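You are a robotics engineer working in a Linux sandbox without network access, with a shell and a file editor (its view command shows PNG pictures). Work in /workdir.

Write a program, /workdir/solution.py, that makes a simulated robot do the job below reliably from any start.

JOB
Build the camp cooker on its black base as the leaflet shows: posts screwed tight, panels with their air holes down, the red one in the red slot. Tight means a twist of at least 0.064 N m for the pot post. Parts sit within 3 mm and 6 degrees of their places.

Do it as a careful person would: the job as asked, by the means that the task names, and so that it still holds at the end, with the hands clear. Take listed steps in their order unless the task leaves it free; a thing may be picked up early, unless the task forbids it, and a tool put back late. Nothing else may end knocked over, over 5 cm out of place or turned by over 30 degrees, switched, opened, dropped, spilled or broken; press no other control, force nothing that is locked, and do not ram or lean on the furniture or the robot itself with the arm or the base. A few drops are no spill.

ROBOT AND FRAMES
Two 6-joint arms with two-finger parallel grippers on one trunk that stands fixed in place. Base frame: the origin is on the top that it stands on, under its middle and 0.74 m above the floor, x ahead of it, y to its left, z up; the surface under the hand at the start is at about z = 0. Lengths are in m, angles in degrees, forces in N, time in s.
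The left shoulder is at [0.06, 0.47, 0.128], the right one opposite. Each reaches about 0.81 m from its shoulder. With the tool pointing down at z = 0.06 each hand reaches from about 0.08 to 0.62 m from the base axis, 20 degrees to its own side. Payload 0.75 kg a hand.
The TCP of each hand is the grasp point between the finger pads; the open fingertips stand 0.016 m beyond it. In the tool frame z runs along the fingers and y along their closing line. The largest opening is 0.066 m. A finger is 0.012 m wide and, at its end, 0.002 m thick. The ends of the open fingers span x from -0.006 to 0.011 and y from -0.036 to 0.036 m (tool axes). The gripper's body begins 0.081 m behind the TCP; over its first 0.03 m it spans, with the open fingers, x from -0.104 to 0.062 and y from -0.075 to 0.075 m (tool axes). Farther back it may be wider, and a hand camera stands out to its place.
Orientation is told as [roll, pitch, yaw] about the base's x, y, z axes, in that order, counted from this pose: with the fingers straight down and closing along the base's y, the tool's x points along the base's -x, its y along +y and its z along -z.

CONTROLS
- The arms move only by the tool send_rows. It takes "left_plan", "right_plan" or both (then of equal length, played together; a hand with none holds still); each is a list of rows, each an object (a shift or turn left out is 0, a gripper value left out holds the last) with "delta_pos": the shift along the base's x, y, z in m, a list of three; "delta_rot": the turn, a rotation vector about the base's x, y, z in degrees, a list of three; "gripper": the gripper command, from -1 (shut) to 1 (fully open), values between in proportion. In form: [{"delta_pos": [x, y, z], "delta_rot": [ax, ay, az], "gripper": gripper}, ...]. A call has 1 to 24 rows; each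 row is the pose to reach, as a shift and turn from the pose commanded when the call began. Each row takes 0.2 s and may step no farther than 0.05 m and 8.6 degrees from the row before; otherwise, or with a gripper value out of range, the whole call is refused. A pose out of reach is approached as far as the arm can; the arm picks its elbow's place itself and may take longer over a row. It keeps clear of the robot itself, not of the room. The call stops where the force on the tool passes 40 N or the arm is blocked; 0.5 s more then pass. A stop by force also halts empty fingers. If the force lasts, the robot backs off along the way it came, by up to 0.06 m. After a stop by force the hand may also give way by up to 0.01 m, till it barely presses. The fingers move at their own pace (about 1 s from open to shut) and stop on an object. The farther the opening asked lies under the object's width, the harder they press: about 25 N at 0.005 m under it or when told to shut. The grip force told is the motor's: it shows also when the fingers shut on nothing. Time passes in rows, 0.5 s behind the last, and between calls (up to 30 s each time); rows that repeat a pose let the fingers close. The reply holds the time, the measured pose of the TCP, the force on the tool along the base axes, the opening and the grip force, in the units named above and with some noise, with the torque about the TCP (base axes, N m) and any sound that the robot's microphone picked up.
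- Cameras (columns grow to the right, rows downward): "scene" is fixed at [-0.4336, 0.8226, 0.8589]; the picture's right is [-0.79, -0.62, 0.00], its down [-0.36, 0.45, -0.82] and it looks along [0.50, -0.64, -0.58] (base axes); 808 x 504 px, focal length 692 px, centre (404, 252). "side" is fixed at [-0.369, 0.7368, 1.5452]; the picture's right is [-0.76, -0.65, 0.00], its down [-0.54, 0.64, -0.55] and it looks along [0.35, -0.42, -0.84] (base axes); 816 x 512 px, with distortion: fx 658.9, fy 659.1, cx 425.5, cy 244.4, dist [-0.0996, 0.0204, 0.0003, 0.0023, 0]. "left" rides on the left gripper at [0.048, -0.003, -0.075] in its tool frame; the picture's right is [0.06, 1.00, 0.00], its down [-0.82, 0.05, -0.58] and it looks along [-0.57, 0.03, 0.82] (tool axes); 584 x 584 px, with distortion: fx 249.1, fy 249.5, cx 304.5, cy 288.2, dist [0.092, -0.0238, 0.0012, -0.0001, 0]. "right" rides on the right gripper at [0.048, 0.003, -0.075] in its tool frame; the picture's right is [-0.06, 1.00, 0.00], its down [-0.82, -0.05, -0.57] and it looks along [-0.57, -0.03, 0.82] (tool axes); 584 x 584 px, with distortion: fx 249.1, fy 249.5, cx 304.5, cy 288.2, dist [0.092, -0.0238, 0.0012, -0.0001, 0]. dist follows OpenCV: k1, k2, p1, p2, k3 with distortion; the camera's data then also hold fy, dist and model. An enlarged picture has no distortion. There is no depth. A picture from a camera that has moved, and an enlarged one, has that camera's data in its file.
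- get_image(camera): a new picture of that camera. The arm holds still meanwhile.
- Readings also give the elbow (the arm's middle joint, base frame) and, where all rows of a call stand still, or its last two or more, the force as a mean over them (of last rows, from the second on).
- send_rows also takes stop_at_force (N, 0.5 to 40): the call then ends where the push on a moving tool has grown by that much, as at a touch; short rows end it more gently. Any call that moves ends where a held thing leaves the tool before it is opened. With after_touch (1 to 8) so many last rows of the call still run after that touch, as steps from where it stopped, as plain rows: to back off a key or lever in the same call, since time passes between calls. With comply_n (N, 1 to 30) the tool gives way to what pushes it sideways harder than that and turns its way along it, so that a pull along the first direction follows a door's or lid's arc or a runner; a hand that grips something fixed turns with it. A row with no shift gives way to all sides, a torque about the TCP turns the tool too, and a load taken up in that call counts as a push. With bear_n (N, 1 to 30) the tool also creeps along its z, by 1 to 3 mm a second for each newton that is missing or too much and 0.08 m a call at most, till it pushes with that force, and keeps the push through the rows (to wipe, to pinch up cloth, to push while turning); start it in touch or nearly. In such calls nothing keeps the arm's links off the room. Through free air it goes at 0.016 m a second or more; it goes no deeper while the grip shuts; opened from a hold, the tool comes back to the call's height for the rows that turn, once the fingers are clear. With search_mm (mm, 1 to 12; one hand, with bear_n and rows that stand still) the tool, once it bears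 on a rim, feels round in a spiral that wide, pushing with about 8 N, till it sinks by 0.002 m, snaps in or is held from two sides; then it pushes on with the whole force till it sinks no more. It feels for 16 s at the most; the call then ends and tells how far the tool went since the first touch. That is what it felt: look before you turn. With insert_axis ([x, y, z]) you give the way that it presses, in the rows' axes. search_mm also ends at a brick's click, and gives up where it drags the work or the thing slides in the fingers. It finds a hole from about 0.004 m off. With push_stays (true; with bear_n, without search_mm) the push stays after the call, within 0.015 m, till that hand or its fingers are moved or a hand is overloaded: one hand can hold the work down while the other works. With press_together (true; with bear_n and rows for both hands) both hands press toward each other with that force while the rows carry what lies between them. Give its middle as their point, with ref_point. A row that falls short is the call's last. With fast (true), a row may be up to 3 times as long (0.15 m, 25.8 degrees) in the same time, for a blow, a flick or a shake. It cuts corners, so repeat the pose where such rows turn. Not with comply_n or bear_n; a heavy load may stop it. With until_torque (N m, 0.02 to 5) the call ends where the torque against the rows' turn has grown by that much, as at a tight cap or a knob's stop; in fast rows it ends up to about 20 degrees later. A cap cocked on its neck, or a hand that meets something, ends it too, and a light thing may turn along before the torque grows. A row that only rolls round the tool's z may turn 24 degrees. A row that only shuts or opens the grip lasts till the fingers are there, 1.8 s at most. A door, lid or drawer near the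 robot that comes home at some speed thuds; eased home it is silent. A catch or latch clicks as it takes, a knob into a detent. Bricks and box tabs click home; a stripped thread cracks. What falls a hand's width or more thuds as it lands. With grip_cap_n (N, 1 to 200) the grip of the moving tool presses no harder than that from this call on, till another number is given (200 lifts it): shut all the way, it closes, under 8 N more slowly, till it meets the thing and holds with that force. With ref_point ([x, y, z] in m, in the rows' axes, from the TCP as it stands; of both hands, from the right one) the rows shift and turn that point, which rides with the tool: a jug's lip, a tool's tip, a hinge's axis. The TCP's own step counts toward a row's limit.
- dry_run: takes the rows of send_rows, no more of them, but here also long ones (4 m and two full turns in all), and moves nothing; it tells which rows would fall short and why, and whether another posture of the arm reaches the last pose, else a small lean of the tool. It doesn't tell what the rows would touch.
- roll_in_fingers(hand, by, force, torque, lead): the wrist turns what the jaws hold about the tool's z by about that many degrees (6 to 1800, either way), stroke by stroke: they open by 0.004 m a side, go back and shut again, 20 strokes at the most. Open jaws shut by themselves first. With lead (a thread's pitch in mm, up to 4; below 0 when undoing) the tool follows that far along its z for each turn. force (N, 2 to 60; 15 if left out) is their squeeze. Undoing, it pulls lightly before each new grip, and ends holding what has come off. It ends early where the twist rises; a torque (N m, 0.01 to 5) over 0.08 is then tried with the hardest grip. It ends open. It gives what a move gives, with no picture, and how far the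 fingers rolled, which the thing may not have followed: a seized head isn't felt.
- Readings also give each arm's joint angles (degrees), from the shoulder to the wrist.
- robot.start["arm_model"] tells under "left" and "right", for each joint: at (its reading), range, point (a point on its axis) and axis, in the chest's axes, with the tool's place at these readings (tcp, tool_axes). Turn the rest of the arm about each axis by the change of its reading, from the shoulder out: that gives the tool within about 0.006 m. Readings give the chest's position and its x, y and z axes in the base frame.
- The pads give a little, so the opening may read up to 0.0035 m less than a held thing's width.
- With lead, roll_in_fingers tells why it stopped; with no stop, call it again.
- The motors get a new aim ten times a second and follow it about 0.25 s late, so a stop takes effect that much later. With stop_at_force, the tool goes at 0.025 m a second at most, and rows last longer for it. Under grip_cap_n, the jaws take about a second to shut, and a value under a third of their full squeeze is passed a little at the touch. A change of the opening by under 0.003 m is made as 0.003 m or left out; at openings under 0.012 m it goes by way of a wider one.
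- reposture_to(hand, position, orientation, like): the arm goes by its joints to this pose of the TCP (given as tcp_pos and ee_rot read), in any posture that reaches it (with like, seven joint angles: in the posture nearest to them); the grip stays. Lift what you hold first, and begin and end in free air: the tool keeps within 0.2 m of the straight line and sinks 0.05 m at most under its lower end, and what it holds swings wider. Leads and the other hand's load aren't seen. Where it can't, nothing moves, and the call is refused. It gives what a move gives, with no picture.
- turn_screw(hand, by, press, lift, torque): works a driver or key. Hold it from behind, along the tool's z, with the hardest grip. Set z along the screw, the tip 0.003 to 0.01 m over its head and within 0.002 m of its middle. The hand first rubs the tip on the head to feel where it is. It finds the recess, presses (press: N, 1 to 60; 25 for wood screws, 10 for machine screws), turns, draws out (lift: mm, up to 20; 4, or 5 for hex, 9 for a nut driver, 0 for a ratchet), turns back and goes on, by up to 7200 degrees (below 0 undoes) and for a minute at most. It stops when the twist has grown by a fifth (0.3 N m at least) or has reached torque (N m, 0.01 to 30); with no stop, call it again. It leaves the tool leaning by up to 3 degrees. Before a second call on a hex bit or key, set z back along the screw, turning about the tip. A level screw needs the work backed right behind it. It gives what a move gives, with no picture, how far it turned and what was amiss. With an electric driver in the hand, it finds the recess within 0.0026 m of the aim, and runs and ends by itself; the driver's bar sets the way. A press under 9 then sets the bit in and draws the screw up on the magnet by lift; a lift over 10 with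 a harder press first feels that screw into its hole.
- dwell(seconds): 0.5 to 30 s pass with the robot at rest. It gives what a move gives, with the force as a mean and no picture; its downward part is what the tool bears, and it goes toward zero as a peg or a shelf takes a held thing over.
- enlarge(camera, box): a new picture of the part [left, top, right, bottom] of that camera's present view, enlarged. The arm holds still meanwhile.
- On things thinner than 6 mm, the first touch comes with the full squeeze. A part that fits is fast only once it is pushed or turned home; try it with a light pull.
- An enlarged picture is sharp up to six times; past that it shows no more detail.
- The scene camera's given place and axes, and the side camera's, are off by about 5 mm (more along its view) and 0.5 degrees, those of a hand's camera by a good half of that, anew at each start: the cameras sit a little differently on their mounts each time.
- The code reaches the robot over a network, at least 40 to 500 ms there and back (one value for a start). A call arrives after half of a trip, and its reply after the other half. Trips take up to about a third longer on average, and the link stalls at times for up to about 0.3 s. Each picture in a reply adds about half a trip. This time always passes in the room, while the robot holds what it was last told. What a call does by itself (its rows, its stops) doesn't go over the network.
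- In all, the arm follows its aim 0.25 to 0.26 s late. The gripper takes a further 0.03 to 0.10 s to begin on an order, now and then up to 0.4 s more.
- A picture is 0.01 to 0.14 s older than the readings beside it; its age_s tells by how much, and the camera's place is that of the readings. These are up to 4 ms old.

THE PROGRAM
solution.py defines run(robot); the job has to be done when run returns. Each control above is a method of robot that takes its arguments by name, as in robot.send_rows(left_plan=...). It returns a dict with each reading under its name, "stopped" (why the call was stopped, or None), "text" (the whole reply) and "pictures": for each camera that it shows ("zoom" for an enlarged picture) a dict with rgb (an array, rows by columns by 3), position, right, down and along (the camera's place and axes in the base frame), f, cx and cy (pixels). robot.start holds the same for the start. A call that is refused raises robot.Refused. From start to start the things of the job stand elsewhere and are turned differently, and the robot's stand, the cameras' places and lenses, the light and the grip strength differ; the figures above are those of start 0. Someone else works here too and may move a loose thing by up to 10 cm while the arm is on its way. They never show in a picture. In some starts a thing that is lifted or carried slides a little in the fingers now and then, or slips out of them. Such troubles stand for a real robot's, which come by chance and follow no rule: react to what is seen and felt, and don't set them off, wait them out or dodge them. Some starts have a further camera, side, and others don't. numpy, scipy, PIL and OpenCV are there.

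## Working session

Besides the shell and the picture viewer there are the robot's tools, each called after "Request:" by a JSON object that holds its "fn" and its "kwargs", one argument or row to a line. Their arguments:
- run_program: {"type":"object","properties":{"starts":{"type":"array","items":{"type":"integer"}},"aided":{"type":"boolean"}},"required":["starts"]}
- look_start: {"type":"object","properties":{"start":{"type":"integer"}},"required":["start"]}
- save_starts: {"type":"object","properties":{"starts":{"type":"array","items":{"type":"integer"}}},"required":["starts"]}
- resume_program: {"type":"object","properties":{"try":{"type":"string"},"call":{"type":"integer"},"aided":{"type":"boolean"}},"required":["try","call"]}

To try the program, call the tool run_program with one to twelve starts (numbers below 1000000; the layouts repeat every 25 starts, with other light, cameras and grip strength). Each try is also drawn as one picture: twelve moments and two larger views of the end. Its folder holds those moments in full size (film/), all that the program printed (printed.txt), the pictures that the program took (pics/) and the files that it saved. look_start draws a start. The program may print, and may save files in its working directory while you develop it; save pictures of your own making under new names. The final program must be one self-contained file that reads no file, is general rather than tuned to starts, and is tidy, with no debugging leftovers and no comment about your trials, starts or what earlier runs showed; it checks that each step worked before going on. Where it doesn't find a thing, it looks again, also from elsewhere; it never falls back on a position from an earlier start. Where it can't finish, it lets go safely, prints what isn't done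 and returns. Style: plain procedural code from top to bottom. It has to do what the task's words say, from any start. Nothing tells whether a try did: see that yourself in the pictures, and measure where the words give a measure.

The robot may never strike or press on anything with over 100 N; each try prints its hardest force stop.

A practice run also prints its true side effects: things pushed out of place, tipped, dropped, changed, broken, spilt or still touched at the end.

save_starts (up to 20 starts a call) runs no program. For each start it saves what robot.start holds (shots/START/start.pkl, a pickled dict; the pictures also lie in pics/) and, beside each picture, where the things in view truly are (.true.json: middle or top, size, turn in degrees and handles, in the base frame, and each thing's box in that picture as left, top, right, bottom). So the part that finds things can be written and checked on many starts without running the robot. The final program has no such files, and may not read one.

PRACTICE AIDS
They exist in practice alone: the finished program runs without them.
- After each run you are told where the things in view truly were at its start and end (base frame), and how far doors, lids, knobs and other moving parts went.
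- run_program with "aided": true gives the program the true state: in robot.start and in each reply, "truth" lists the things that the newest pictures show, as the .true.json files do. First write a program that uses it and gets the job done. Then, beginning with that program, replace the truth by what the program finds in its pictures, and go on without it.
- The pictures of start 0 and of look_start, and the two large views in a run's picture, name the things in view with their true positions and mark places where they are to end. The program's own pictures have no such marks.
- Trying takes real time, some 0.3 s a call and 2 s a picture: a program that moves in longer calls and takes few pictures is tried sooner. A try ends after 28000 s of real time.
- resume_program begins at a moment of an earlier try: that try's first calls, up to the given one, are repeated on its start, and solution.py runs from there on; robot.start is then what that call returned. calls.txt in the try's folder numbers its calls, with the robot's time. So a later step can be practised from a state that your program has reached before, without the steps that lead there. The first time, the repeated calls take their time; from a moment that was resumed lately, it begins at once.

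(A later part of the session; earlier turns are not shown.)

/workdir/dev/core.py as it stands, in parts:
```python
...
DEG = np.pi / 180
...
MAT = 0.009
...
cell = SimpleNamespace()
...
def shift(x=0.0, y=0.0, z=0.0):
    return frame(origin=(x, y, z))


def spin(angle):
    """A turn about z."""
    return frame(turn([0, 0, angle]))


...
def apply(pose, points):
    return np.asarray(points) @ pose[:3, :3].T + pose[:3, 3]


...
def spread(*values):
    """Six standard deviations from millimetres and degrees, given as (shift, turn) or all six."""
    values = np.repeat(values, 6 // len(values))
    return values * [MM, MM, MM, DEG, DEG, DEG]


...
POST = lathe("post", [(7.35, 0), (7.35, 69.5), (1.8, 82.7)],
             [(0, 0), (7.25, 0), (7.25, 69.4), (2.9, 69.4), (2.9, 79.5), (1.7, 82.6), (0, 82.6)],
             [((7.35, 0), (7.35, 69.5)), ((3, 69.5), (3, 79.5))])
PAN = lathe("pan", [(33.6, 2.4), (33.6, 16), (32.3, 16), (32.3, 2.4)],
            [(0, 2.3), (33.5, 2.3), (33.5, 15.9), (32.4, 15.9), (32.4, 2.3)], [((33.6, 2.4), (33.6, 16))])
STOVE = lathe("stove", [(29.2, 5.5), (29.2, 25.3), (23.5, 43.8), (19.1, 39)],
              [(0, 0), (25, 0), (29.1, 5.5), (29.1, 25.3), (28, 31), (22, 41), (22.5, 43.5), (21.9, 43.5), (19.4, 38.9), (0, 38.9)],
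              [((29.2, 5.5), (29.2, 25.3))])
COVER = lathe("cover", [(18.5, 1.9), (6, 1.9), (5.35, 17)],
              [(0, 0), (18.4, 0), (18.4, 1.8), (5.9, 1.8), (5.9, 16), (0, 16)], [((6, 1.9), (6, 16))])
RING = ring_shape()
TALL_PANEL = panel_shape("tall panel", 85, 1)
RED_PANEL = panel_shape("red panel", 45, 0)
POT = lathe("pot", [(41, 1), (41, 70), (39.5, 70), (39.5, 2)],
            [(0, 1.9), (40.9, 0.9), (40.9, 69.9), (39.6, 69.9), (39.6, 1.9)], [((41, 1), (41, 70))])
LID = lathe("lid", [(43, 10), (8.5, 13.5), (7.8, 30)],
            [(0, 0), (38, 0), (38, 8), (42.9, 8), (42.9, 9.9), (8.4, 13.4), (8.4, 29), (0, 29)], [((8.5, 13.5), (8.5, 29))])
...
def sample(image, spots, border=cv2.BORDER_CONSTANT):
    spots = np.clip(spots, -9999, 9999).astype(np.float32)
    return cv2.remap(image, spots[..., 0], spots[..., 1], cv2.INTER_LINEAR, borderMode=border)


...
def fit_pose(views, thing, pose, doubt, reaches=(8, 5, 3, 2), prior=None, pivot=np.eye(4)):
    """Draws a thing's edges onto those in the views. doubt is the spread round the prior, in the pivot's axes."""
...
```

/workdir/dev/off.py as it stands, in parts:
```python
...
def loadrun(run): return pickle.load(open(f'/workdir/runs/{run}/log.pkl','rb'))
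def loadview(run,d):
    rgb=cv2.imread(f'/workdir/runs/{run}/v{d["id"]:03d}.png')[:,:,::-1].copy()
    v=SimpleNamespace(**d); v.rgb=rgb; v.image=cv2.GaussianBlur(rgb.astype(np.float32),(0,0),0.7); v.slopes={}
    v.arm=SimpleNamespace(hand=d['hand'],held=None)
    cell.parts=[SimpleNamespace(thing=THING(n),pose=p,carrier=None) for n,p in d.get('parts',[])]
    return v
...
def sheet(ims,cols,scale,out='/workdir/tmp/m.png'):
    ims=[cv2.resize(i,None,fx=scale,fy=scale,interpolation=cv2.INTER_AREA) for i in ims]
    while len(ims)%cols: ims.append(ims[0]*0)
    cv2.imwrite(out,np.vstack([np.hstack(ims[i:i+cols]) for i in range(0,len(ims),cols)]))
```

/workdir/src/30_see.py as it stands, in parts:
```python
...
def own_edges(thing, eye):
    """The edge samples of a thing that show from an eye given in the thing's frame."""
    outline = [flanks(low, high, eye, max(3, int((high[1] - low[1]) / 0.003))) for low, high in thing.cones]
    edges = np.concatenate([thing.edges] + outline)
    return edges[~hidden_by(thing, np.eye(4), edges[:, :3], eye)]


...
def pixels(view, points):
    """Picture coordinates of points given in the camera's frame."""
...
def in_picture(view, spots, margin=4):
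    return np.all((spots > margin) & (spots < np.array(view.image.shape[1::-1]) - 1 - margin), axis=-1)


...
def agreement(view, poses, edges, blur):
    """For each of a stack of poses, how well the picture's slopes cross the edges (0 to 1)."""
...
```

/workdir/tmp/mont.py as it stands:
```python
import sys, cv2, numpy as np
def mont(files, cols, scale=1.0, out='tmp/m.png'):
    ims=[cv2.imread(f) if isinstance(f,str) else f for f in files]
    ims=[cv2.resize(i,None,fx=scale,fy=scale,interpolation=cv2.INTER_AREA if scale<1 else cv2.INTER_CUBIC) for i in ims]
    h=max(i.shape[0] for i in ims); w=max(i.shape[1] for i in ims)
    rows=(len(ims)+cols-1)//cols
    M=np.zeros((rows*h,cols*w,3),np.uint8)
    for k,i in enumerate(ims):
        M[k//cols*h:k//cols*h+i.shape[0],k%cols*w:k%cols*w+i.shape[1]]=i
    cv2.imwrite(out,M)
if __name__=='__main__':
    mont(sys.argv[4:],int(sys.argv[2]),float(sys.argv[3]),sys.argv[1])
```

Request:
{"fn": "run_program", "kwargs": {
  "starts": [101,102,104,105,107,108],
  "aided": true
}}

```text
start 101: the program ran to its end; ended at 140 s after 60 calls; force stops 0; side effects: none; picture: runs/025_start101/film.png
truly, at the start (base frame, m): priming pan middle [0.143, -0.043, 0.008], turned 12.0 degrees; red can stove middle [0.443, -0.225, 0.032], turned -54.0 degrees; copper filler cover middle [0.34, -0.22, 0.018], turned -90.0 degrees; pot ring middle [0.217, -0.352, 0.02], turned -160.0 degrees; blue brew pot middle [0.41, -0.36, 0.044], turned -90.0 degrees; blue brew lid middle [0.254, 0.338, 0.024], turned -74.0 degrees; low windscreen panel middle [0.4, 0.1, 0.032], turned 0.0 degrees; tall windscreen panel middle [0.4, 0.147, 0.052], turned 0.0 degrees; tall windscreen panel middle [0.4, 0.192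, 0.052], turned 0.0 degrees; tall windscreen panel middle [0.4, 0.237, 0.052], turned 0.0 degrees; tall windscreen panel middle [0.4, 0.282, 0.052], turned 0.0 degrees; tall windscreen panel middle [0.4, 0.327, 0.052], turned 0.0 degrees; pot post middle [0.265, 0.095, 0.051], turned -90.0 degrees; pot post middle [0.265, 0.15, 0.051], turned -90.0 degrees; pot post middle [0.265, 0.205, 0.051], turned -90.0 degrees; cooker base middle [0.335, -0.055, 0.02], turned -90.0 degrees
truly, at the end (base frame, m): priming pan middle [0.143, -0.043, 0.008], turned 12.0 degrees; red can stove middle [0.443, -0.225, 0.032], turned -54.0 degrees; copper filler cover middle [0.34, -0.22, 0.018], turned -90.0 degrees; pot ring middle [0.217, -0.352, 0.02], turned -160.0 degrees; blue brew pot middle [0.41, -0.36, 0.044], turned -90.0 degrees; blue brew lid middle [0.254, 0.338, 0.024], turned -74.0 degrees; low windscreen panel middle [0.4, 0.1, 0.032], turned 0.0 degrees; tall windscreen panel middle [0.4, 0.147, 0.052], turned 0.0 degrees; tall windscreen panel middle [0.4, 0.192, 0.052], turned 0.0 degrees; tall windscreen panel middle [0.4, 0.237, 0.052], turned 0.0 degrees; tall windscreen panel middle [0.4, 0.282, 0.052], turned 0.0 degrees; tall windscreen panel middle [0.4, 0.327, 0.052], turned 0.0 degrees; pot post middle [0.265, 0.095, 0.051], turned -90.0 degrees; pot post middle [0.265, 0.15, 0.051], turned -90.0 degrees; pot post middle [0.265, 0.205, 0.051], turned -90.0 degrees; green camp t-shirt middle [0.596, -0.485, 0.035], its own corners (two of the hem, then the upper outer ends) [[0.677, -0.49, 0.002], [0.601, -0.508, 0.001], [0.58, -0.386, 0.001], [0.657, -0.558, 0.003]], the middle of its top edge [0.504, -0.433, 0.002], 17% lying open
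left base [335.03 -42.62   9.     0.     0.     1.73] stand [-13.14   2.6   -0.31   0.38   0.37   1.91] zero [ 0.46 -0.37  0.19 -1.12  1.49  3.45] sag [-0.   -0.01 -0.1  -0.23 -0.23  0.  ] mount [ 3.99 -0.12 -8.38 -0.13 -0.1  -0.12]
   n 8 res rms [0.12 0.07 0.15 0.09 0.14 0.03] max [0.24 0.13 0.38 0.16 0.23 0.04]
right base [335.03 -42.62   9.     0.     0.     1.73] stand [ 3.73  4.56  1.37 -0.39 -0.5   0.55] zero [ 1.25  0.42 -0.05 -0.37 -2.37  5.37] sag [ 0.   -0.01  0.02 -0.26 -0.14 -0.  ] mount [ 0.09 -1.44 -1.6   0.12 -0.38 -0.01]
   n 8 res rms [0.11 0.17 0.12 0.32 0.29 0.03] max [0.17 0.31 0.18 0.89 0.74 0.06]
## checkpoint cal at call 60 clock 138.8
real 143 cpu 9

start 102: the program ran to its end; ended at 116 s after 60 calls; force stops 0; side effects: none; picture: runs/025_start102/film.png
truly, at the start (base frame, m): priming pan middle [0.164, -0.205, 0.013], turned 167.0 degrees; red can stove middle [0.416, -0.244, 0.032], turned -176.0 degrees; copper filler cover middle [0.346, -0.207, 0.018], turned -73.0 degrees; pot ring middle [0.241, -0.333, 0.02], turned -178.0 degrees; blue brew pot middle [0.41, -0.359, 0.044], turned -90.0 degrees; blue brew lid middle [0.175, 0.337, 0.022], turned 166.0 degrees; low windscreen panel middle [0.4, 0.1, 0.032], turned 0.0 degrees; tall windscreen panel middle [0.4, 0.148, 0.052], turned 0.0 degrees; tall windscreen panel middle [0.4, 0.193, 0.052], turned 0.0 degrees; tall windscreen panel middle [0.4, 0.238, 0.052], turned 0.0 degrees; tall windscreen panel middle [0.4, 0.283, 0.052], turned 0.0 degrees; tall windscreen panel middle [0.4, 0.328, 0.052], turned 0.0 degrees; pot post middle [0.265, 0.095, 0.051], turned -90.0 degrees; pot post middle [0.265, 0.15, 0.051], turned -90.0 degrees; pot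 post middle [0.265, 0.205, 0.051], turned -90.0 degrees; cooker base middle [0.335, -0.055, 0.02], turned -90.0 degrees
truly, at the end (base frame, m): priming pan middle [0.164, -0.205, 0.013], turned 167.0 degrees; red can stove middle [0.416, -0.244, 0.032], turned -176.0 degrees; copper filler cover middle [0.346, -0.207, 0.018], turned -73.0 degrees; pot ring middle [0.241, -0.333, 0.02], turned -178.0 degrees; blue brew pot middle [0.41, -0.359, 0.044], turned -90.0 degrees; blue brew lid middle [0.175, 0.337, 0.022], turned 166.0 degrees; low windscreen panel middle [0.4, 0.1, 0.032], turned 0.0 degrees; tall windscreen panel middle [0.4, 0.148, 0.052], turned 0.0 degrees; tall windscreen panel middle [0.4, 0.193, 0.052], turned 0.0 degrees; tall windscreen panel middle [0.4, 0.238, 0.052], turned 0.0 degrees; tall windscreen panel middle [0.4, 0.283, 0.052], turned 0.0 degrees; tall windscreen panel middle [0.4, 0.328, 0.052], turned 0.0 degrees; pot post middle [0.265, 0.095, 0.051], turned -90.0 degrees; pot post middle [0.265, 0.15, 0.051], turned -90.0 degrees; pot post middle [0.265, 0.205, 0.051], turned -90.0 degrees; green camp t-shirt middle [0.596, -0.485, 0.035], its own corners (two of the hem, then the upper outer ends) [[0.677, -0.489, 0.002], [0.601, -0.508, 0.001], [0.58, -0.386, 0.001], [0.657, -0.558, 0.003]], the middle of its top edge [0.504, -0.432, 0.002], 17% lying open
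left base [335.19 -47.76   9.     0.     0.     0.65] stand [-8.34  5.29  1.19  0.44  0.51  2.31] zero [ 1.55 -0.38  0.01  0.7  -0.57  2.38] sag [-0.   -0.02 -0.04 -0.21  0.12 -0.  ] mount [ 0.55  1.75  2.01  0.04 -0.14  0.11]
   n 8 res rms [0.15 0.11 0.24 0.14 0.12 0.03] max [0.35 0.2  0.61 0.25 0.2  0.05]
right base [335.19 -47.76   9.     0.     0.     0.65] stand [ 5.19  4.49  0.56 -0.5   0.05  0.26] zero [ 0.6  -0.03 -0.32 -0.44  0.59  0.71] sag [ 0.   -0.01  0.01 -0.41 -0.14  0.  ] mount [-0.94  2.16  0.45 -0.35 -0.19  0.3 ]
   n 8 res rms [0.14 0.12 0.13 0.17 0.13 0.05] max [0.24 0.21 0.21 0.38 0.27 0.1 ]
## checkpoint cal at call 60 clock 115.3
real 125 cpu 9

start 104: the program ran to its end; ended at 113 s after 60 calls; force stops 0; side effects: none; picture: runs/025_start104/film.png
truly, at the start (base frame, m): priming pan middle [0.192, -0.039, 0.017], turned -103.0 degrees; red can stove middle [0.43, -0.17, 0.032], turned -90.0 degrees; copper filler cover middle [0.351, -0.196, 0.018], turned 154.0 degrees; pot ring middle [0.215, -0.344, 0.02], turned 143.0 degrees; blue brew pot middle [0.41, -0.31, 0.044], turned -90.0 degrees; blue brew lid middle [0.227, 0.338, 0.024], turned -76.0 degrees; low windscreen panel middle [0.4, 0.15, 0.032], turned 0.0 degrees; tall windscreen panel middle [0.4, 0.197, 0.052], turned 0.0 degrees; tall windscreen panel middle [0.4, 0.242, 0.052], turned 0.0 degrees; tall windscreen panel middle [0.4, 0.287, 0.052], turned 0.0 degrees; tall windscreen panel middle [0.4, 0.332, 0.052], turned 0.0 degrees; tall windscreen panel middle [0.4, 0.377, 0.052], turned 0.0 degrees; pot post middle [0.265, 0.145, 0.051], turned -90.0 degrees; pot post middle [0.265, 0.2, 0.051], turned -90.0 degrees; pot post middle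 [0.265, 0.255, 0.051], turned -90.0 degrees; cooker base middle [0.335, -0.005, 0.02], turned -90.0 degrees
truly, at the end (base frame, m): priming pan middle [0.192, -0.039, 0.017], turned -103.0 degrees; red can stove middle [0.43, -0.17, 0.032], turned -90.0 degrees; copper filler cover middle [0.351, -0.196, 0.018], turned 154.0 degrees; pot ring middle [0.215, -0.344, 0.02], turned 143.0 degrees; blue brew pot middle [0.41, -0.31, 0.044], turned -90.0 degrees; blue brew lid middle [0.227, 0.338, 0.024], turned -76.0 degrees; low windscreen panel middle [0.4, 0.15, 0.032], turned 0.0 degrees; tall windscreen panel middle [0.4, 0.197, 0.052], turned 0.0 degrees; tall windscreen panel middle [0.4, 0.242, 0.052], turned 0.0 degrees; tall windscreen panel middle [0.4, 0.287, 0.052], turned 0.0 degrees; tall windscreen panel middle [0.4, 0.332, 0.052], turned 0.0 degrees; tall windscreen panel middle [0.4, 0.377, 0.052], turned 0.0 degrees; pot post middle [0.265, 0.145, 0.051], turned -90.0 degrees; pot post middle [0.265, 0.2, 0.051], turned -90.0 degrees; pot post middle [0.265, 0.255, 0.051], turned -90.0 degrees; green camp t-shirt middle [0.596, -0.435, 0.035], its own corners (two of the hem, then the upper outer ends) [[0.677, -0.44, 0.002], [0.601, -0.458, 0.001], [0.58, -0.336, 0.001], [0.657, -0.508, 0.003]], the middle of its top edge [0.504, -0.383, 0.002], 17% lying open
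left base [326.     5.05   9.     0.     0.     0.73] stand [-13.3    7.03  -0.5   -0.02   0.3    1.32] zero [ 0.13 -0.19 -0.11  1.46  0.52 -4.09] sag [ 0.   -0.01 -0.02 -0.1   0.08  0.  ] mount [ 0.24 -1.5   1.4  -0.02  0.01 -0.1 ]
   n 8 res rms [0.09 0.08 0.06 0.12 0.06 0.03] max [0.14 0.13 0.11 0.22 0.12 0.05]
right base [326.     5.05   9.     0.     0.     0.73] stand [ 4.54  3.89 -0.13 -0.22 -0.01  0.13] zero [ 0.29  0.03 -0.3   1.32  2.15  0.32] sag [-0.   -0.01  0.04 -0.5  -0.25  0.  ] mount [ 0.42  2.08 -0.68 -0.21 -0.01 -0.01]
   n 8 res rms [0.17 0.14 0.2  0.1  0.07 0.03] max [0.24 0.2  0.51 0.21 0.16 0.06]
## checkpoint cal at call 60 clock 112.3
real 124 cpu 8

start 105: the program ran to its end; ended at 122 s after 61 calls; force stops 0; side effects: none; picture: runs/025_start105/film.png
truly, at the start (base frame, m): priming pan middle [0.173, -0.096, 0.015], turned -22.0 degrees; red can stove middle [0.43, -0.17, 0.032], turned -90.0 degrees; copper filler cover middle [0.361, -0.147, 0.018], turned -99.0 degrees; pot ring middle [0.16, -0.241, 0.017], turned -80.0 degrees; blue brew pot middle [0.41, -0.309, 0.044], turned -90.0 degrees; blue brew lid middle [0.251, 0.375, 0.024], turned -100.0 degrees; low windscreen panel middle [0.4, 0.15, 0.032], turned 0.0 degrees; tall windscreen panel middle [0.4, 0.198, 0.052], turned 0.0 degrees; tall windscreen panel middle [0.4, 0.243, 0.052], turned 0.0 degrees; tall windscreen panel middle [0.4, 0.288, 0.052], turned 0.0 degrees; tall windscreen panel middle [0.4, 0.333, 0.052], turned 0.0 degrees; tall windscreen panel middle [0.4, 0.378, 0.052], turned 0.0 degrees; pot post middle [0.265, 0.145, 0.051], turned -90.0 degrees; pot post middle [0.265, 0.2, 0.051], turned -90.0 degrees; pot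 post middle [0.265, 0.255, 0.051], turned -90.0 degrees; cooker base middle [0.335, -0.005, 0.02], turned -90.0 degrees
truly, at the end (base frame, m): priming pan middle [0.173, -0.096, 0.015], turned -22.0 degrees; red can stove middle [0.43, -0.17, 0.032], turned -90.0 degrees; copper filler cover middle [0.361, -0.147, 0.018], turned -99.0 degrees; pot ring middle [0.16, -0.241, 0.017], turned -80.0 degrees; blue brew pot middle [0.41, -0.309, 0.044], turned -90.0 degrees; blue brew lid middle [0.251, 0.375, 0.024], turned -100.0 degrees; low windscreen panel middle [0.4, 0.15, 0.032], turned 0.0 degrees; tall windscreen panel middle [0.4, 0.198, 0.052], turned 0.0 degrees; tall windscreen panel middle [0.4, 0.243, 0.052], turned 0.0 degrees; tall windscreen panel middle [0.4, 0.288, 0.052], turned 0.0 degrees; tall windscreen panel middle [0.4, 0.333, 0.052], turned 0.0 degrees; tall windscreen panel middle [0.4, 0.378, 0.052], turned 0.0 degrees; pot post middle [0.265, 0.145, 0.051], turned -90.0 degrees; pot post middle [0.265, 0.2, 0.051], turned -90.0 degrees; pot post middle [0.265, 0.255, 0.051], turned -90.0 degrees; green camp t-shirt middle [0.596, -0.435, 0.035], its own corners (two of the hem, then the upper outer ends) [[0.677, -0.439, 0.002], [0.601, -0.458, 0.001], [0.58, -0.336, 0.001], [0.657, -0.508, 0.003]], the middle of its top edge [0.504, -0.382, 0.002], 17% lying open
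left base [334.29   0.88   9.     0.     0.     0.73] stand [ 6.99  5.95 -0.1   0.36  0.73  3.24] zero [ 1.53 -0.81  0.01  3.91  3.38  1.69] sag [-0.   -0.01 -0.03 -0.28  0.25  0.  ] mount [ 4.38 -0.93 -2.71 -0.09  0.16 -0.07]
   n 8 res rms [0.18 0.19 0.18 0.11 0.1  0.02] max [0.3  0.43 0.29 0.25 0.17 0.05]
right base [334.29   0.88   9.     0.     0.     0.73] stand [ 1.76  2.12  0.39 -0.35 -0.07  0.2 ] zero [ 0.44  0.1  -0.19  0.11 -0.43  0.59] sag [ 0.   -0.01 -0.02 -0.25 -0.14 -0.  ] mount [-3.01  1.93 -0.62  0.03  0.1   0.01]
   n 8 res rms [0.07 0.1  0.1  0.07 0.07 0.02] max [0.13 0.19 0.16 0.15 0.12 0.02]
## checkpoint cal at call 61 clock 121.5
real 128 cpu 8

start 107: the program ran to its end; ended at 116 s after 61 calls; force stops 0; side effects: none; picture: runs/025_start107/film.png
truly, at the start (base frame, m): priming pan middle [0.173, -0.008, 0.015], turned 4.0 degrees; red can stove middle [0.43, -0.22, 0.032], turned -90.0 degrees; copper filler cover middle [0.347, -0.234, 0.018], turned 78.0 degrees; pot ring middle [0.26, -0.35, 0.02], turned -90.0 degrees; blue brew pot middle [0.41, -0.359, 0.044], turned -90.0 degrees; blue brew lid middle [0.181, 0.258, 0.023], turned 63.0 degrees; low windscreen panel middle [0.4, 0.1, 0.032], turned 0.0 degrees; tall windscreen panel middle [0.4, 0.148, 0.052], turned 0.0 degrees; tall windscreen panel middle [0.4, 0.193, 0.052], turned 0.0 degrees; tall windscreen panel middle [0.4, 0.238, 0.052], turned 0.0 degrees; tall windscreen panel middle [0.4, 0.283, 0.052], turned 0.0 degrees; tall windscreen panel middle [0.4, 0.328, 0.052], turned 0.0 degrees; pot post middle [0.265, 0.095, 0.051], turned -90.0 degrees; pot post middle [0.265, 0.15, 0.051], turned -90.0 degrees; pot post middle [0.265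, 0.205, 0.051], turned -90.0 degrees; cooker base middle [0.335, -0.055, 0.02], turned -90.0 degrees
truly, at the end (base frame, m): priming pan middle [0.173, -0.008, 0.015], turned 4.0 degrees; red can stove middle [0.43, -0.22, 0.032], turned -90.0 degrees; copper filler cover middle [0.347, -0.234, 0.018], turned 78.0 degrees; pot ring middle [0.26, -0.35, 0.02], turned -90.0 degrees; blue brew pot middle [0.41, -0.359, 0.044], turned -90.0 degrees; blue brew lid middle [0.181, 0.258, 0.023], turned 63.0 degrees; low windscreen panel middle [0.4, 0.1, 0.032], turned 0.0 degrees; tall windscreen panel middle [0.4, 0.148, 0.052], turned 0.0 degrees; tall windscreen panel middle [0.4, 0.193, 0.052], turned 0.0 degrees; tall windscreen panel middle [0.4, 0.238, 0.052], turned 0.0 degrees; tall windscreen panel middle [0.4, 0.283, 0.052], turned 0.0 degrees; tall windscreen panel middle [0.4, 0.328, 0.052], turned 0.0 degrees; pot post middle [0.265, 0.095, 0.051], turned -90.0 degrees; pot post middle [0.265, 0.15, 0.051], turned -90.0 degrees; pot post middle [0.265, 0.205, 0.051], turned -90.0 degrees; green camp t-shirt middle [0.596, -0.485, 0.035], its own corners (two of the hem, then the upper outer ends) [[0.677, -0.489, 0.002], [0.601, -0.508, 0.001], [0.58, -0.386, 0.001], [0.657, -0.558, 0.003]], the middle of its top edge [0.504, -0.432, 0.002], 17% lying open
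left base [327.03 -47.75   9.     0.     0.     0.67] stand [-8.59  3.24  0.48  0.06 -0.19  1.46] zero [ 1.17  0.12  0.28 -0.78  1.13 -1.22] sag [-0.   -0.   -0.01 -0.02 -0.44 -0.  ] mount [-0.18  0.29  2.14 -0.17 -0.11 -0.08]
   n 8 res rms [0.11 0.1  0.16 0.06 0.04 0.03] max [0.16 0.24 0.38 0.08 0.06 0.06]
right base [327.03 -47.75   9.     0.     0.     0.67] stand [ 2.27  1.97 -0.34 -0.22  0.42  0.04] zero [ 0.1  -0.48  0.23  1.67  1.47  3.71] sag [ 0.   -0.02 -0.06 -0.3  -0.25  0.  ] mount [-0.29  2.79 -1.82 -0.29 -0.09 -0.17]
   n 8 res rms [0.12 0.09 0.06 0.05 0.08 0.03] max [0.29 0.13 0.13 0.1  0.11 0.05]
## checkpoint cal at call 61 clock 116.2
real 134 cpu 8

start 108: the program ran to its end; ended at 111 s after 61 calls; force stops 0; side effects: none; picture: runs/025_start108/film.png
truly, at the start (base frame, m): priming pan middle [0.218, -0.218, 0.017], turned -55.0 degrees; red can stove middle [0.413, -0.244, 0.032], turned -3.0 degrees; copper filler cover middle [0.34, -0.22, 0.018], turned -90.0 degrees; pot ring middle [0.26, -0.35, 0.02], turned -90.0 degrees; blue brew pot middle [0.41, -0.359, 0.044], turned -90.0 degrees; blue brew lid middle [0.198, 0.372, 0.023], turned 8.0 degrees; low windscreen panel middle [0.4, 0.1, 0.032], turned 0.0 degrees; tall windscreen panel middle [0.4, 0.148, 0.052], turned 0.0 degrees; tall windscreen panel middle [0.4, 0.193, 0.052], turned 0.0 degrees; tall windscreen panel middle [0.4, 0.238, 0.052], turned 0.0 degrees; tall windscreen panel middle [0.4, 0.283, 0.052], turned 0.0 degrees; tall windscreen panel middle [0.4, 0.328, 0.052], turned 0.0 degrees; pot post middle [0.265, 0.095, 0.051], turned -90.0 degrees; pot post middle [0.265, 0.15, 0.051], turned -90.0 degrees; pot post middle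 [0.265, 0.205, 0.051], turned -90.0 degrees; cooker base middle [0.335, -0.055, 0.02], turned -90.0 degrees
truly, at the end (base frame, m): priming pan middle [0.218, -0.218, 0.017], turned -55.0 degrees; red can stove middle [0.413, -0.244, 0.032], turned -3.0 degrees; copper filler cover middle [0.34, -0.22, 0.018], turned -90.0 degrees; pot ring middle [0.26, -0.35, 0.02], turned -90.0 degrees; blue brew pot middle [0.41, -0.359, 0.044], turned -90.0 degrees; blue brew lid middle [0.198, 0.372, 0.023], turned 8.0 degrees; low windscreen panel middle [0.4, 0.1, 0.032], turned 0.0 degrees; tall windscreen panel middle [0.4, 0.148, 0.052], turned 0.0 degrees; tall windscreen panel middle [0.4, 0.193, 0.052], turned 0.0 degrees; tall windscreen panel middle [0.4, 0.238, 0.052], turned 0.0 degrees; tall windscreen panel middle [0.4, 0.283, 0.052], turned 0.0 degrees; tall windscreen panel middle [0.4, 0.328, 0.052], turned 0.0 degrees; pot post middle [0.265, 0.095, 0.051], turned -90.0 degrees; pot post middle [0.265, 0.205, 0.051], turned -90.0 degrees; green camp t-shirt middle [0.596, -0.485, 0.035], its own corners (two of the hem, then the upper outer ends) [[0.677, -0.489, 0.002], [0.601, -0.508, 0.001], [0.58, -0.386, 0.001], [0.657, -0.558, 0.003]], the middle of its top edge [0.504, -0.432, 0.002], 17% lying open; cooker base middle [0.335, -0.055, 0.02], turned -90.0 degrees
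left base [331.   -46.46   9.     0.     0.     0.67] stand [-15.51   8.3    1.8    0.33  -0.4    3.42] zero [ 2.1   0.16  0.12  2.79 -2.89  1.57] sag [ 0.   -0.02  0.11 -0.28  0.14  0.  ] mount [ 2.8   0.2  -2.89 -0.24 -0.11 -0.08]
   n 8 res rms [0.23 0.12 0.15 0.1  0.08 0.03] max [0.37 0.24 0.24 0.22 0.13 0.07]
right base [331.   -46.46   9.     0.     0.     0.67] stand [ 4.11  4.4  -0.07 -0.43  0.25  0.26] zero [ 0.59 -0.39  0.62 -0.6   0.86  1.68] sag [ 0.   -0.02 -0.17 -0.55 -0.21  0.  ] mount [-3.82 -2.58  5.72 -0.04 -0.13 -0.1 ]
   n 8 res rms [0.16 0.19 0.16 0.07 0.08 0.03] max [0.29 0.37 0.23 0.09 0.18 0.07]
## checkpoint cal at call 61 clock 110.5
real 120 cpu 9
```

```bash
cd /workdir; ls -d runs/025*; ls -l --time-style=full-iso runs/025*/log.pkl
```

```text
runs/025_start101
runs/025_start102
runs/025_start104
runs/025_start105
runs/025_start107
runs/025_start108
-rw-r--r-- 1 agent agent 275922 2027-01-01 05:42:13.792748166 +0000 runs/025_start101/log.pkl
-rw-r--r-- 1 agent agent 275868 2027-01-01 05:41:38.197948122 +0000 runs/025_start102/log.pkl
-rw-r--r-- 1 agent agent 276234 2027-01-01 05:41:37.865948112 +0000 runs/025_start104/log.pkl
-rw-r--r-- 1 agent agent 280280 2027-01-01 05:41:40.129948182 +0000 runs/025_start105/log.pkl
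-rw-r--r-- 1 agent agent 280290 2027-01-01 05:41:44.776592299 +0000 runs/025_start107/log.pkl
-rw-r--r-- 1 agent agent 280252 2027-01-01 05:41:53.557948597 +0000 runs/025_start108/log.pkl
```

```bash
cd /workdir && cat > tmp/t2.py <<'Q'
import sys; sys.path.insert(0,'/workdir/dev')
from off import *
ims=[]
for s in (101,105,108):
    run=f'025_start{s}'; d=loadrun(run)
    ims+=[cv2.imread(f'/workdir/runs/{run}/v{i:03d}.png') for i in d['extra']['ids']]
sheet(ims,6,0.52)
Q
python3 tmp/t2.py
```

```text
(no output)
```

View /workdir/tmp/m.png

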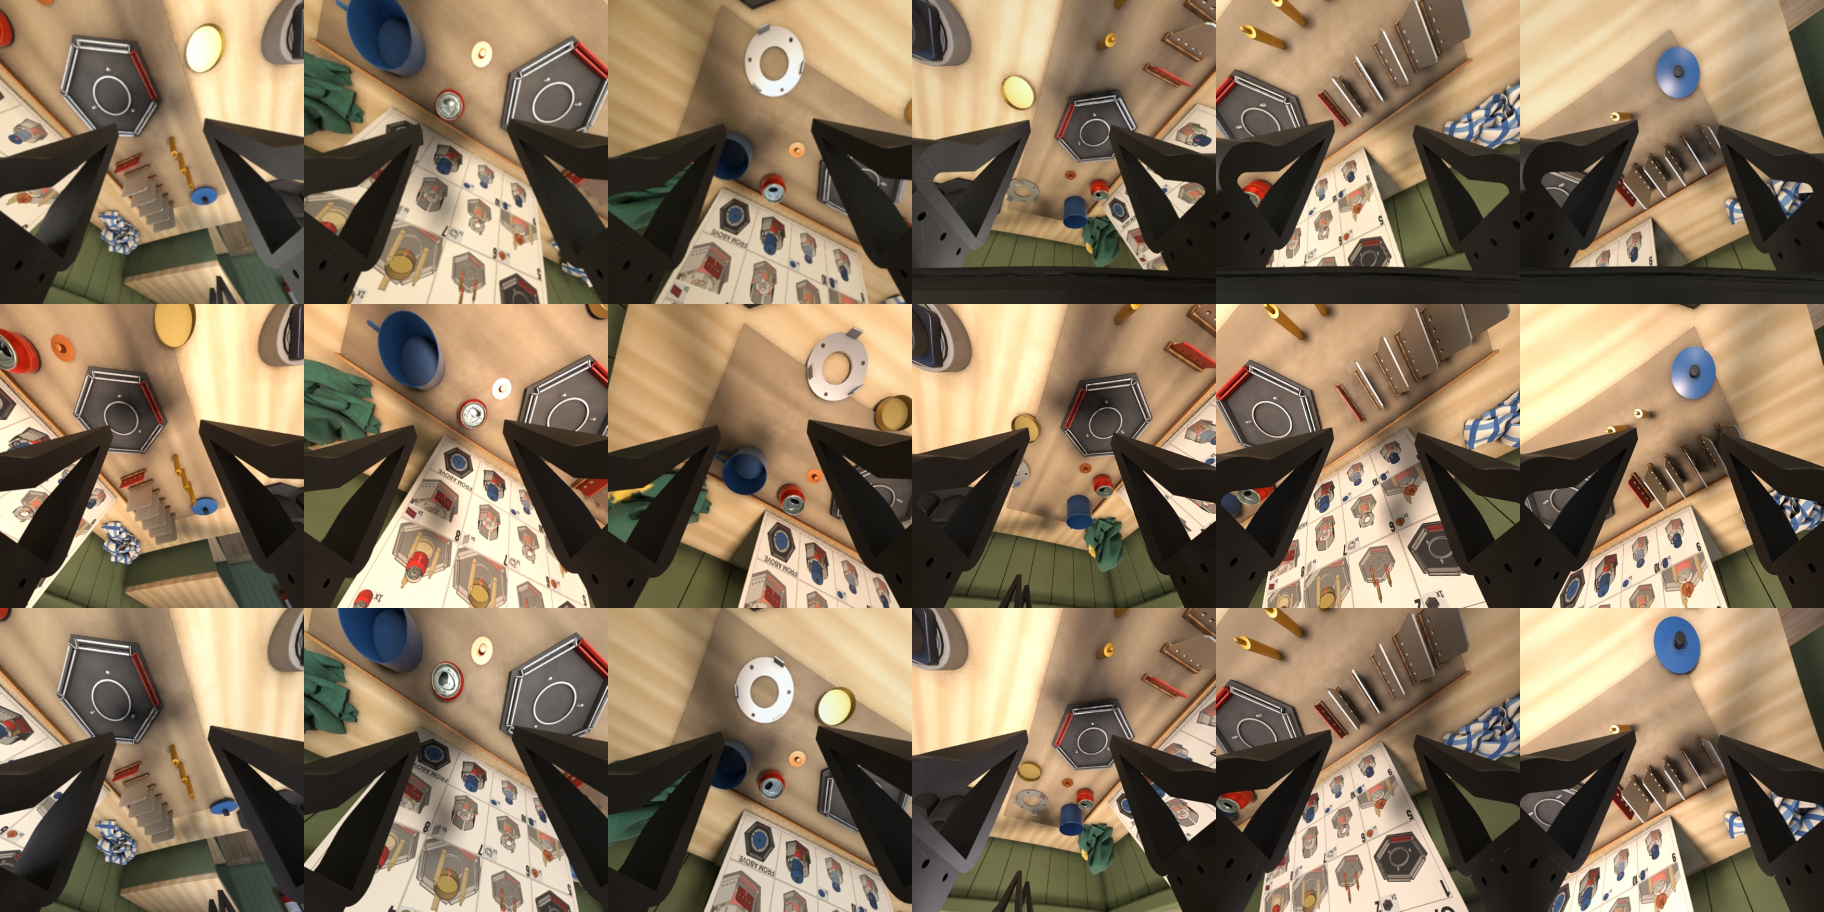

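```bash
cd /workdir && cat src/30_see.py | grep -n "def " >/dev/null; cat > src/45_find.py <<'Q'
# ---------------------------------------------------------------- finding the parts


def scan(views, thing, centre, half):
    """Places on the mat, within so far of the centre, where the views show edges like the thing's; the best first."""
    step, tile = 0.004, 12
    x, y = np.meshgrid(*[np.arange(tile) * step] * 2, indexing="ij")
    inner = np.stack([x.ravel(), y.ravel(), 0 * x.ravel()], -1)
    corners = [(x, y, MAT) for x in np.arange(*BENCH[0], tile * step) for y in np.arange(*BENCH[1], tile * step)]
    found = []
    for corner in corners:
        middle = corner + inner.mean(0)
        if norm(middle[:2] - centre[:2]) > half:
            continue
        near = sorted(views, key=lambda view: norm(view.camera[:3, 3] - middle))[:4]
        for yaw in thing.yaws:
            poses, merit = np.tile(spin(yaw), (len(inner), 1, 1)), np.zeros(len(inner))
            poses[:, :3, 3] = corner + inner
            for view in near:
                edges = own_edges(thing, apply(spin(-yaw), view.camera[:3, 3] - middle))
                if len(edges) and in_picture(view, pixels(view, apply(inv(view.camera), middle)), -40):
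                    merit += np.maximum(agreement(view, poses, edges[::len(edges) // 40 + 1], 1.6), 0) ** 2
            found += [(merit[k], poses[k]) for k in np.argsort(-merit)[:4]]
    return [pose for _, pose in sorted(found, key=lambda entry: -entry[0])]
Q
cat > tmp/t3.py <<'Q'
import sys,time; sys.path.insert(0,'/workdir/dev')
from off import *
BENCH=((0.08,0.5),(-0.47,0.52)); exec(open('/workdir/src/45_find.py').read())
NAMES={'pot ring':RING,'blue brew pot':POT,'blue brew lid':LID,'red can stove':STOVE,'priming pan':PAN,'copper filler cover':COVER,'pot post':POST,'low windscreen panel':RED_PANEL,'tall windscreen panel':TALL_PANEL}
for th in NAMES.values(): th.yaws=np.arange(0,180,12)*DEG if 'panel' in th.name else [0]
for s in sys.argv[1:]:
    run=f'025_start{s}'; d=loadrun(run); X=d['extra']; views=[loadview(run,d['views'][i]) for i in X['ids']]; cell.base=X['base']; cell.parts=[]
    b=X['T0']['cooker base'][0]; W=cell.base@inv(shift(b['centre'][0],b['centre'][1],MAT)@spin((b['yaw']+90)*DEG))
    for n,th in NAMES.items():
        t=time.time(); C=scan(views,th,np.array([.3,0]),1); T=np.array([apply(W,x['centre']) for x in X['T0'][n]]); keep=[]
        if th is POT: T[0,1]+=0.0145
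        for P in C:
            if norm(P[:2,3]-cell.base[:2,3])>0.1 and all(norm(P[:2,3]-K[:2,3])>0.02 for K in keep): keep.append(P)
            if len(keep)>11: break
        print(s,th.name,f'{time.time()-t:.1f}s',[int(norm(T[:,:2]-K[:2,3],axis=1).min()*1e3) for K in keep])
Q
python3 tmp/t3.py 101 105
```

```text
101 ring 0.7s [2, 202, 527, 212, 681, 279, 681, 282, 567, 192, 286, 584]
101 pot 0.7s [1, 620, 175, 79, 214, 685, 166, 669, 195, 257, 398, 406]
101 lid 0.7s [2, 806, 594, 575, 692, 610, 521, 658, 677, 697, 319, 282]
101 stove 0.8s [0, 347, 257, 113, 569, 566, 203, 309, 296, 189, 282, 330]
101 pan 0.6s [2, 354, 393, 300, 395, 254, 301, 421, 508, 322, 415, 179]
101 cover 0.6s [1, 99, 324, 533, 582, 131, 379, 132, 330, 453, 425, 175]
101 post 0.7s [0, 2, 1, 164, 154, 172, 118, 275, 286, 370, 300, 229]
101 red panel 6.5s [0, 152, 316, 338, 342, 271, 377, 327, 276, 476, 169, 151]
101 tall panel 6.4s [4, 3, 23, 116, 2, 166, 137, 65, 205, 384, 479, 216]
105 ring 0.7s [7, 270, 437, 284, 503, 639, 523, 619, 163, 594, 255, 513]
105 pot 0.7s [2, 599, 605, 174, 425, 219, 143, 676, 524, 541, 597, 95]
105 lid 0.7s [3, 580, 690, 602, 323, 787, 638, 610, 218, 478, 234, 497]
105 stove 0.8s [1, 261, 114, 548, 260, 238, 23, 123, 62, 350, 534, 605]
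105 pan 0.7s [271, 2, 318, 298, 197, 404, 467, 674, 305, 292, 146, 302]
105 cover 0.6s [2, 69, 306, 421, 550, 430, 272, 308, 335, 173, 101, 140]
105 post 0.7s [1, 24, 5, 165, 187, 3, 447, 345, 383, 312, 259, 110]
105 red panel 6.4s [2, 49, 190, 157, 318, 283, 336, 540, 369, 245, 323, 318]
105 tall panel 6.3s [0, 3, 214, 89, 80, 81, 25, 276, 674, 27, 246, 274]
```

```bash
cd /workdir && cat > tmp/t4.py <<'Q'
import sys; sys.path.insert(0,'/workdir/dev')
from off import *
ims=[]
for s,k,n in ((105,1,'blue brew pot'),(104,1,'blue brew pot'),(105,2,'blue brew pot'),(101,5,'blue brew lid')):
    run=f'025_start{s}'; d=loadrun(run); X=d['extra']; v=loadview(run,d['views'][X['ids'][k]]); cell.base=X['base']
    b=X['T0']['cooker base'][0]; W=cell.base@inv(shift(b['centre'][0],b['centre'][1],MAT)@spin((b['yaw']+90)*DEG)); t=X['T0'][n][0]; print(t)
    u=pixels(v,apply(inv(v.camera),apply(W,t['centre']))); h=95
    ims.append(cv2.resize(cv2.getRectSubPix(v.rgb[:,:,::-1].copy(),(2*h,2*h),tuple(map(float,u))),(570,570),interpolation=cv2.INTER_CUBIC))
sheet(ims,4,0.75)
Q
python3 tmp/t4.py; grep -rl "pot" runs/00[3-9]*/printed.txt runs/01*/printed.txt | head
```

```text
{'name': 'blue brew pot', 'centre': [0.41, -0.309, 0.044], 'size': [0.111, 0.082, 0.07], 'yaw': -90.0, 'tilt': 0, 'foot_top_z': [0.009, 0.079]}
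{'name': 'blue brew pot', 'centre': [0.41, -0.31, 0.044], 'size': [0.111, 0.082, 0.07], 'yaw': -90.0, 'tilt': 0, 'foot_top_z': [0.009, 0.079]}
{'name': 'blue brew pot', 'centre': [0.41, -0.309, 0.044], 'size': [0.111, 0.082, 0.07], 'yaw': -90.0, 'tilt': 0, 'foot_top_z': [0.009, 0.079]}
{'name': 'blue brew lid', 'centre': [0.254, 0.338, 0.024], 'size': [0.086, 0.086, 0.03], 'yaw': -74.0, 'tilt': 0, 'foot_top_z': [0.009, 0.039]}
runs/003_start0/printed.txt
runs/009_start0/printed.txt
```

View /workdir/tmp/m.png

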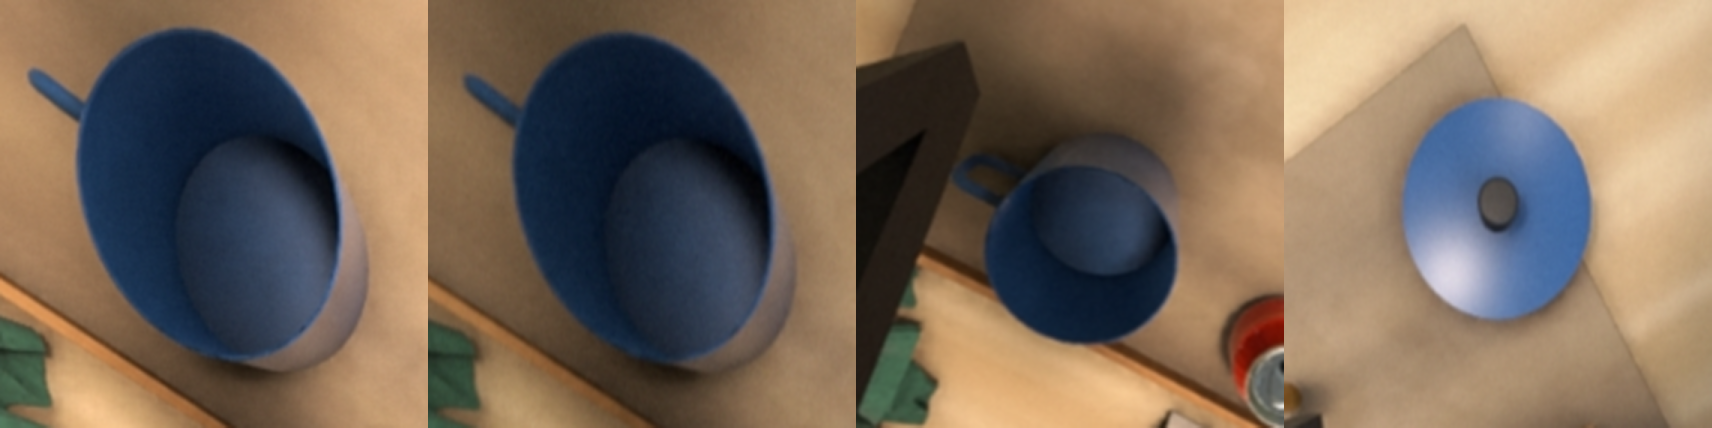

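```bash
cd /workdir && cat > tmp/t4.py <<'Q'
import sys; sys.path.insert(0,'/workdir/dev')
from off import *
ims=[]
for s,k in ((105,2),(104,2),(105,3),(101,3)):
    n='blue brew pot'
    run=f'025_start{s}'; d=loadrun(run); X=d['extra']; v=loadview(run,d['views'][X['ids'][k]]); cell.base=X['base']; cell.parts=[]
    b=X['T0']['cooker base'][0]; W=cell.base@inv(shift(b['centre'][0],b['centre'][1],MAT)@spin((b['yaw']+90)*DEG)); t=X['T0'][n][0]
    P=W@shift(t['centre'][0],t['centre'][1]+0.0145,MAT)@spin(90*DEG)
    P=fit_pose([v],POT,P,spread(3,3,0.2,0.1,0.1,0.01),reaches=(4,3,2)).pose
    x,z=np.meshgrid(np.linspace(-0.08,-0.03,400),np.linspace(0.08,0,640)); pts=apply(P,np.stack([x,0*x,z],-1))
    im=sample(v.rgb[:,:,::-1].astype(np.float32),pixels(v,apply(inv(v.camera),pts))).astype(np.uint8)
    im[::80]=255; im[:,::80]=255; ims.append(im)
sheet(ims,4,0.9)
Q
python3 tmp/t4.py
```

```text
(no output)
```

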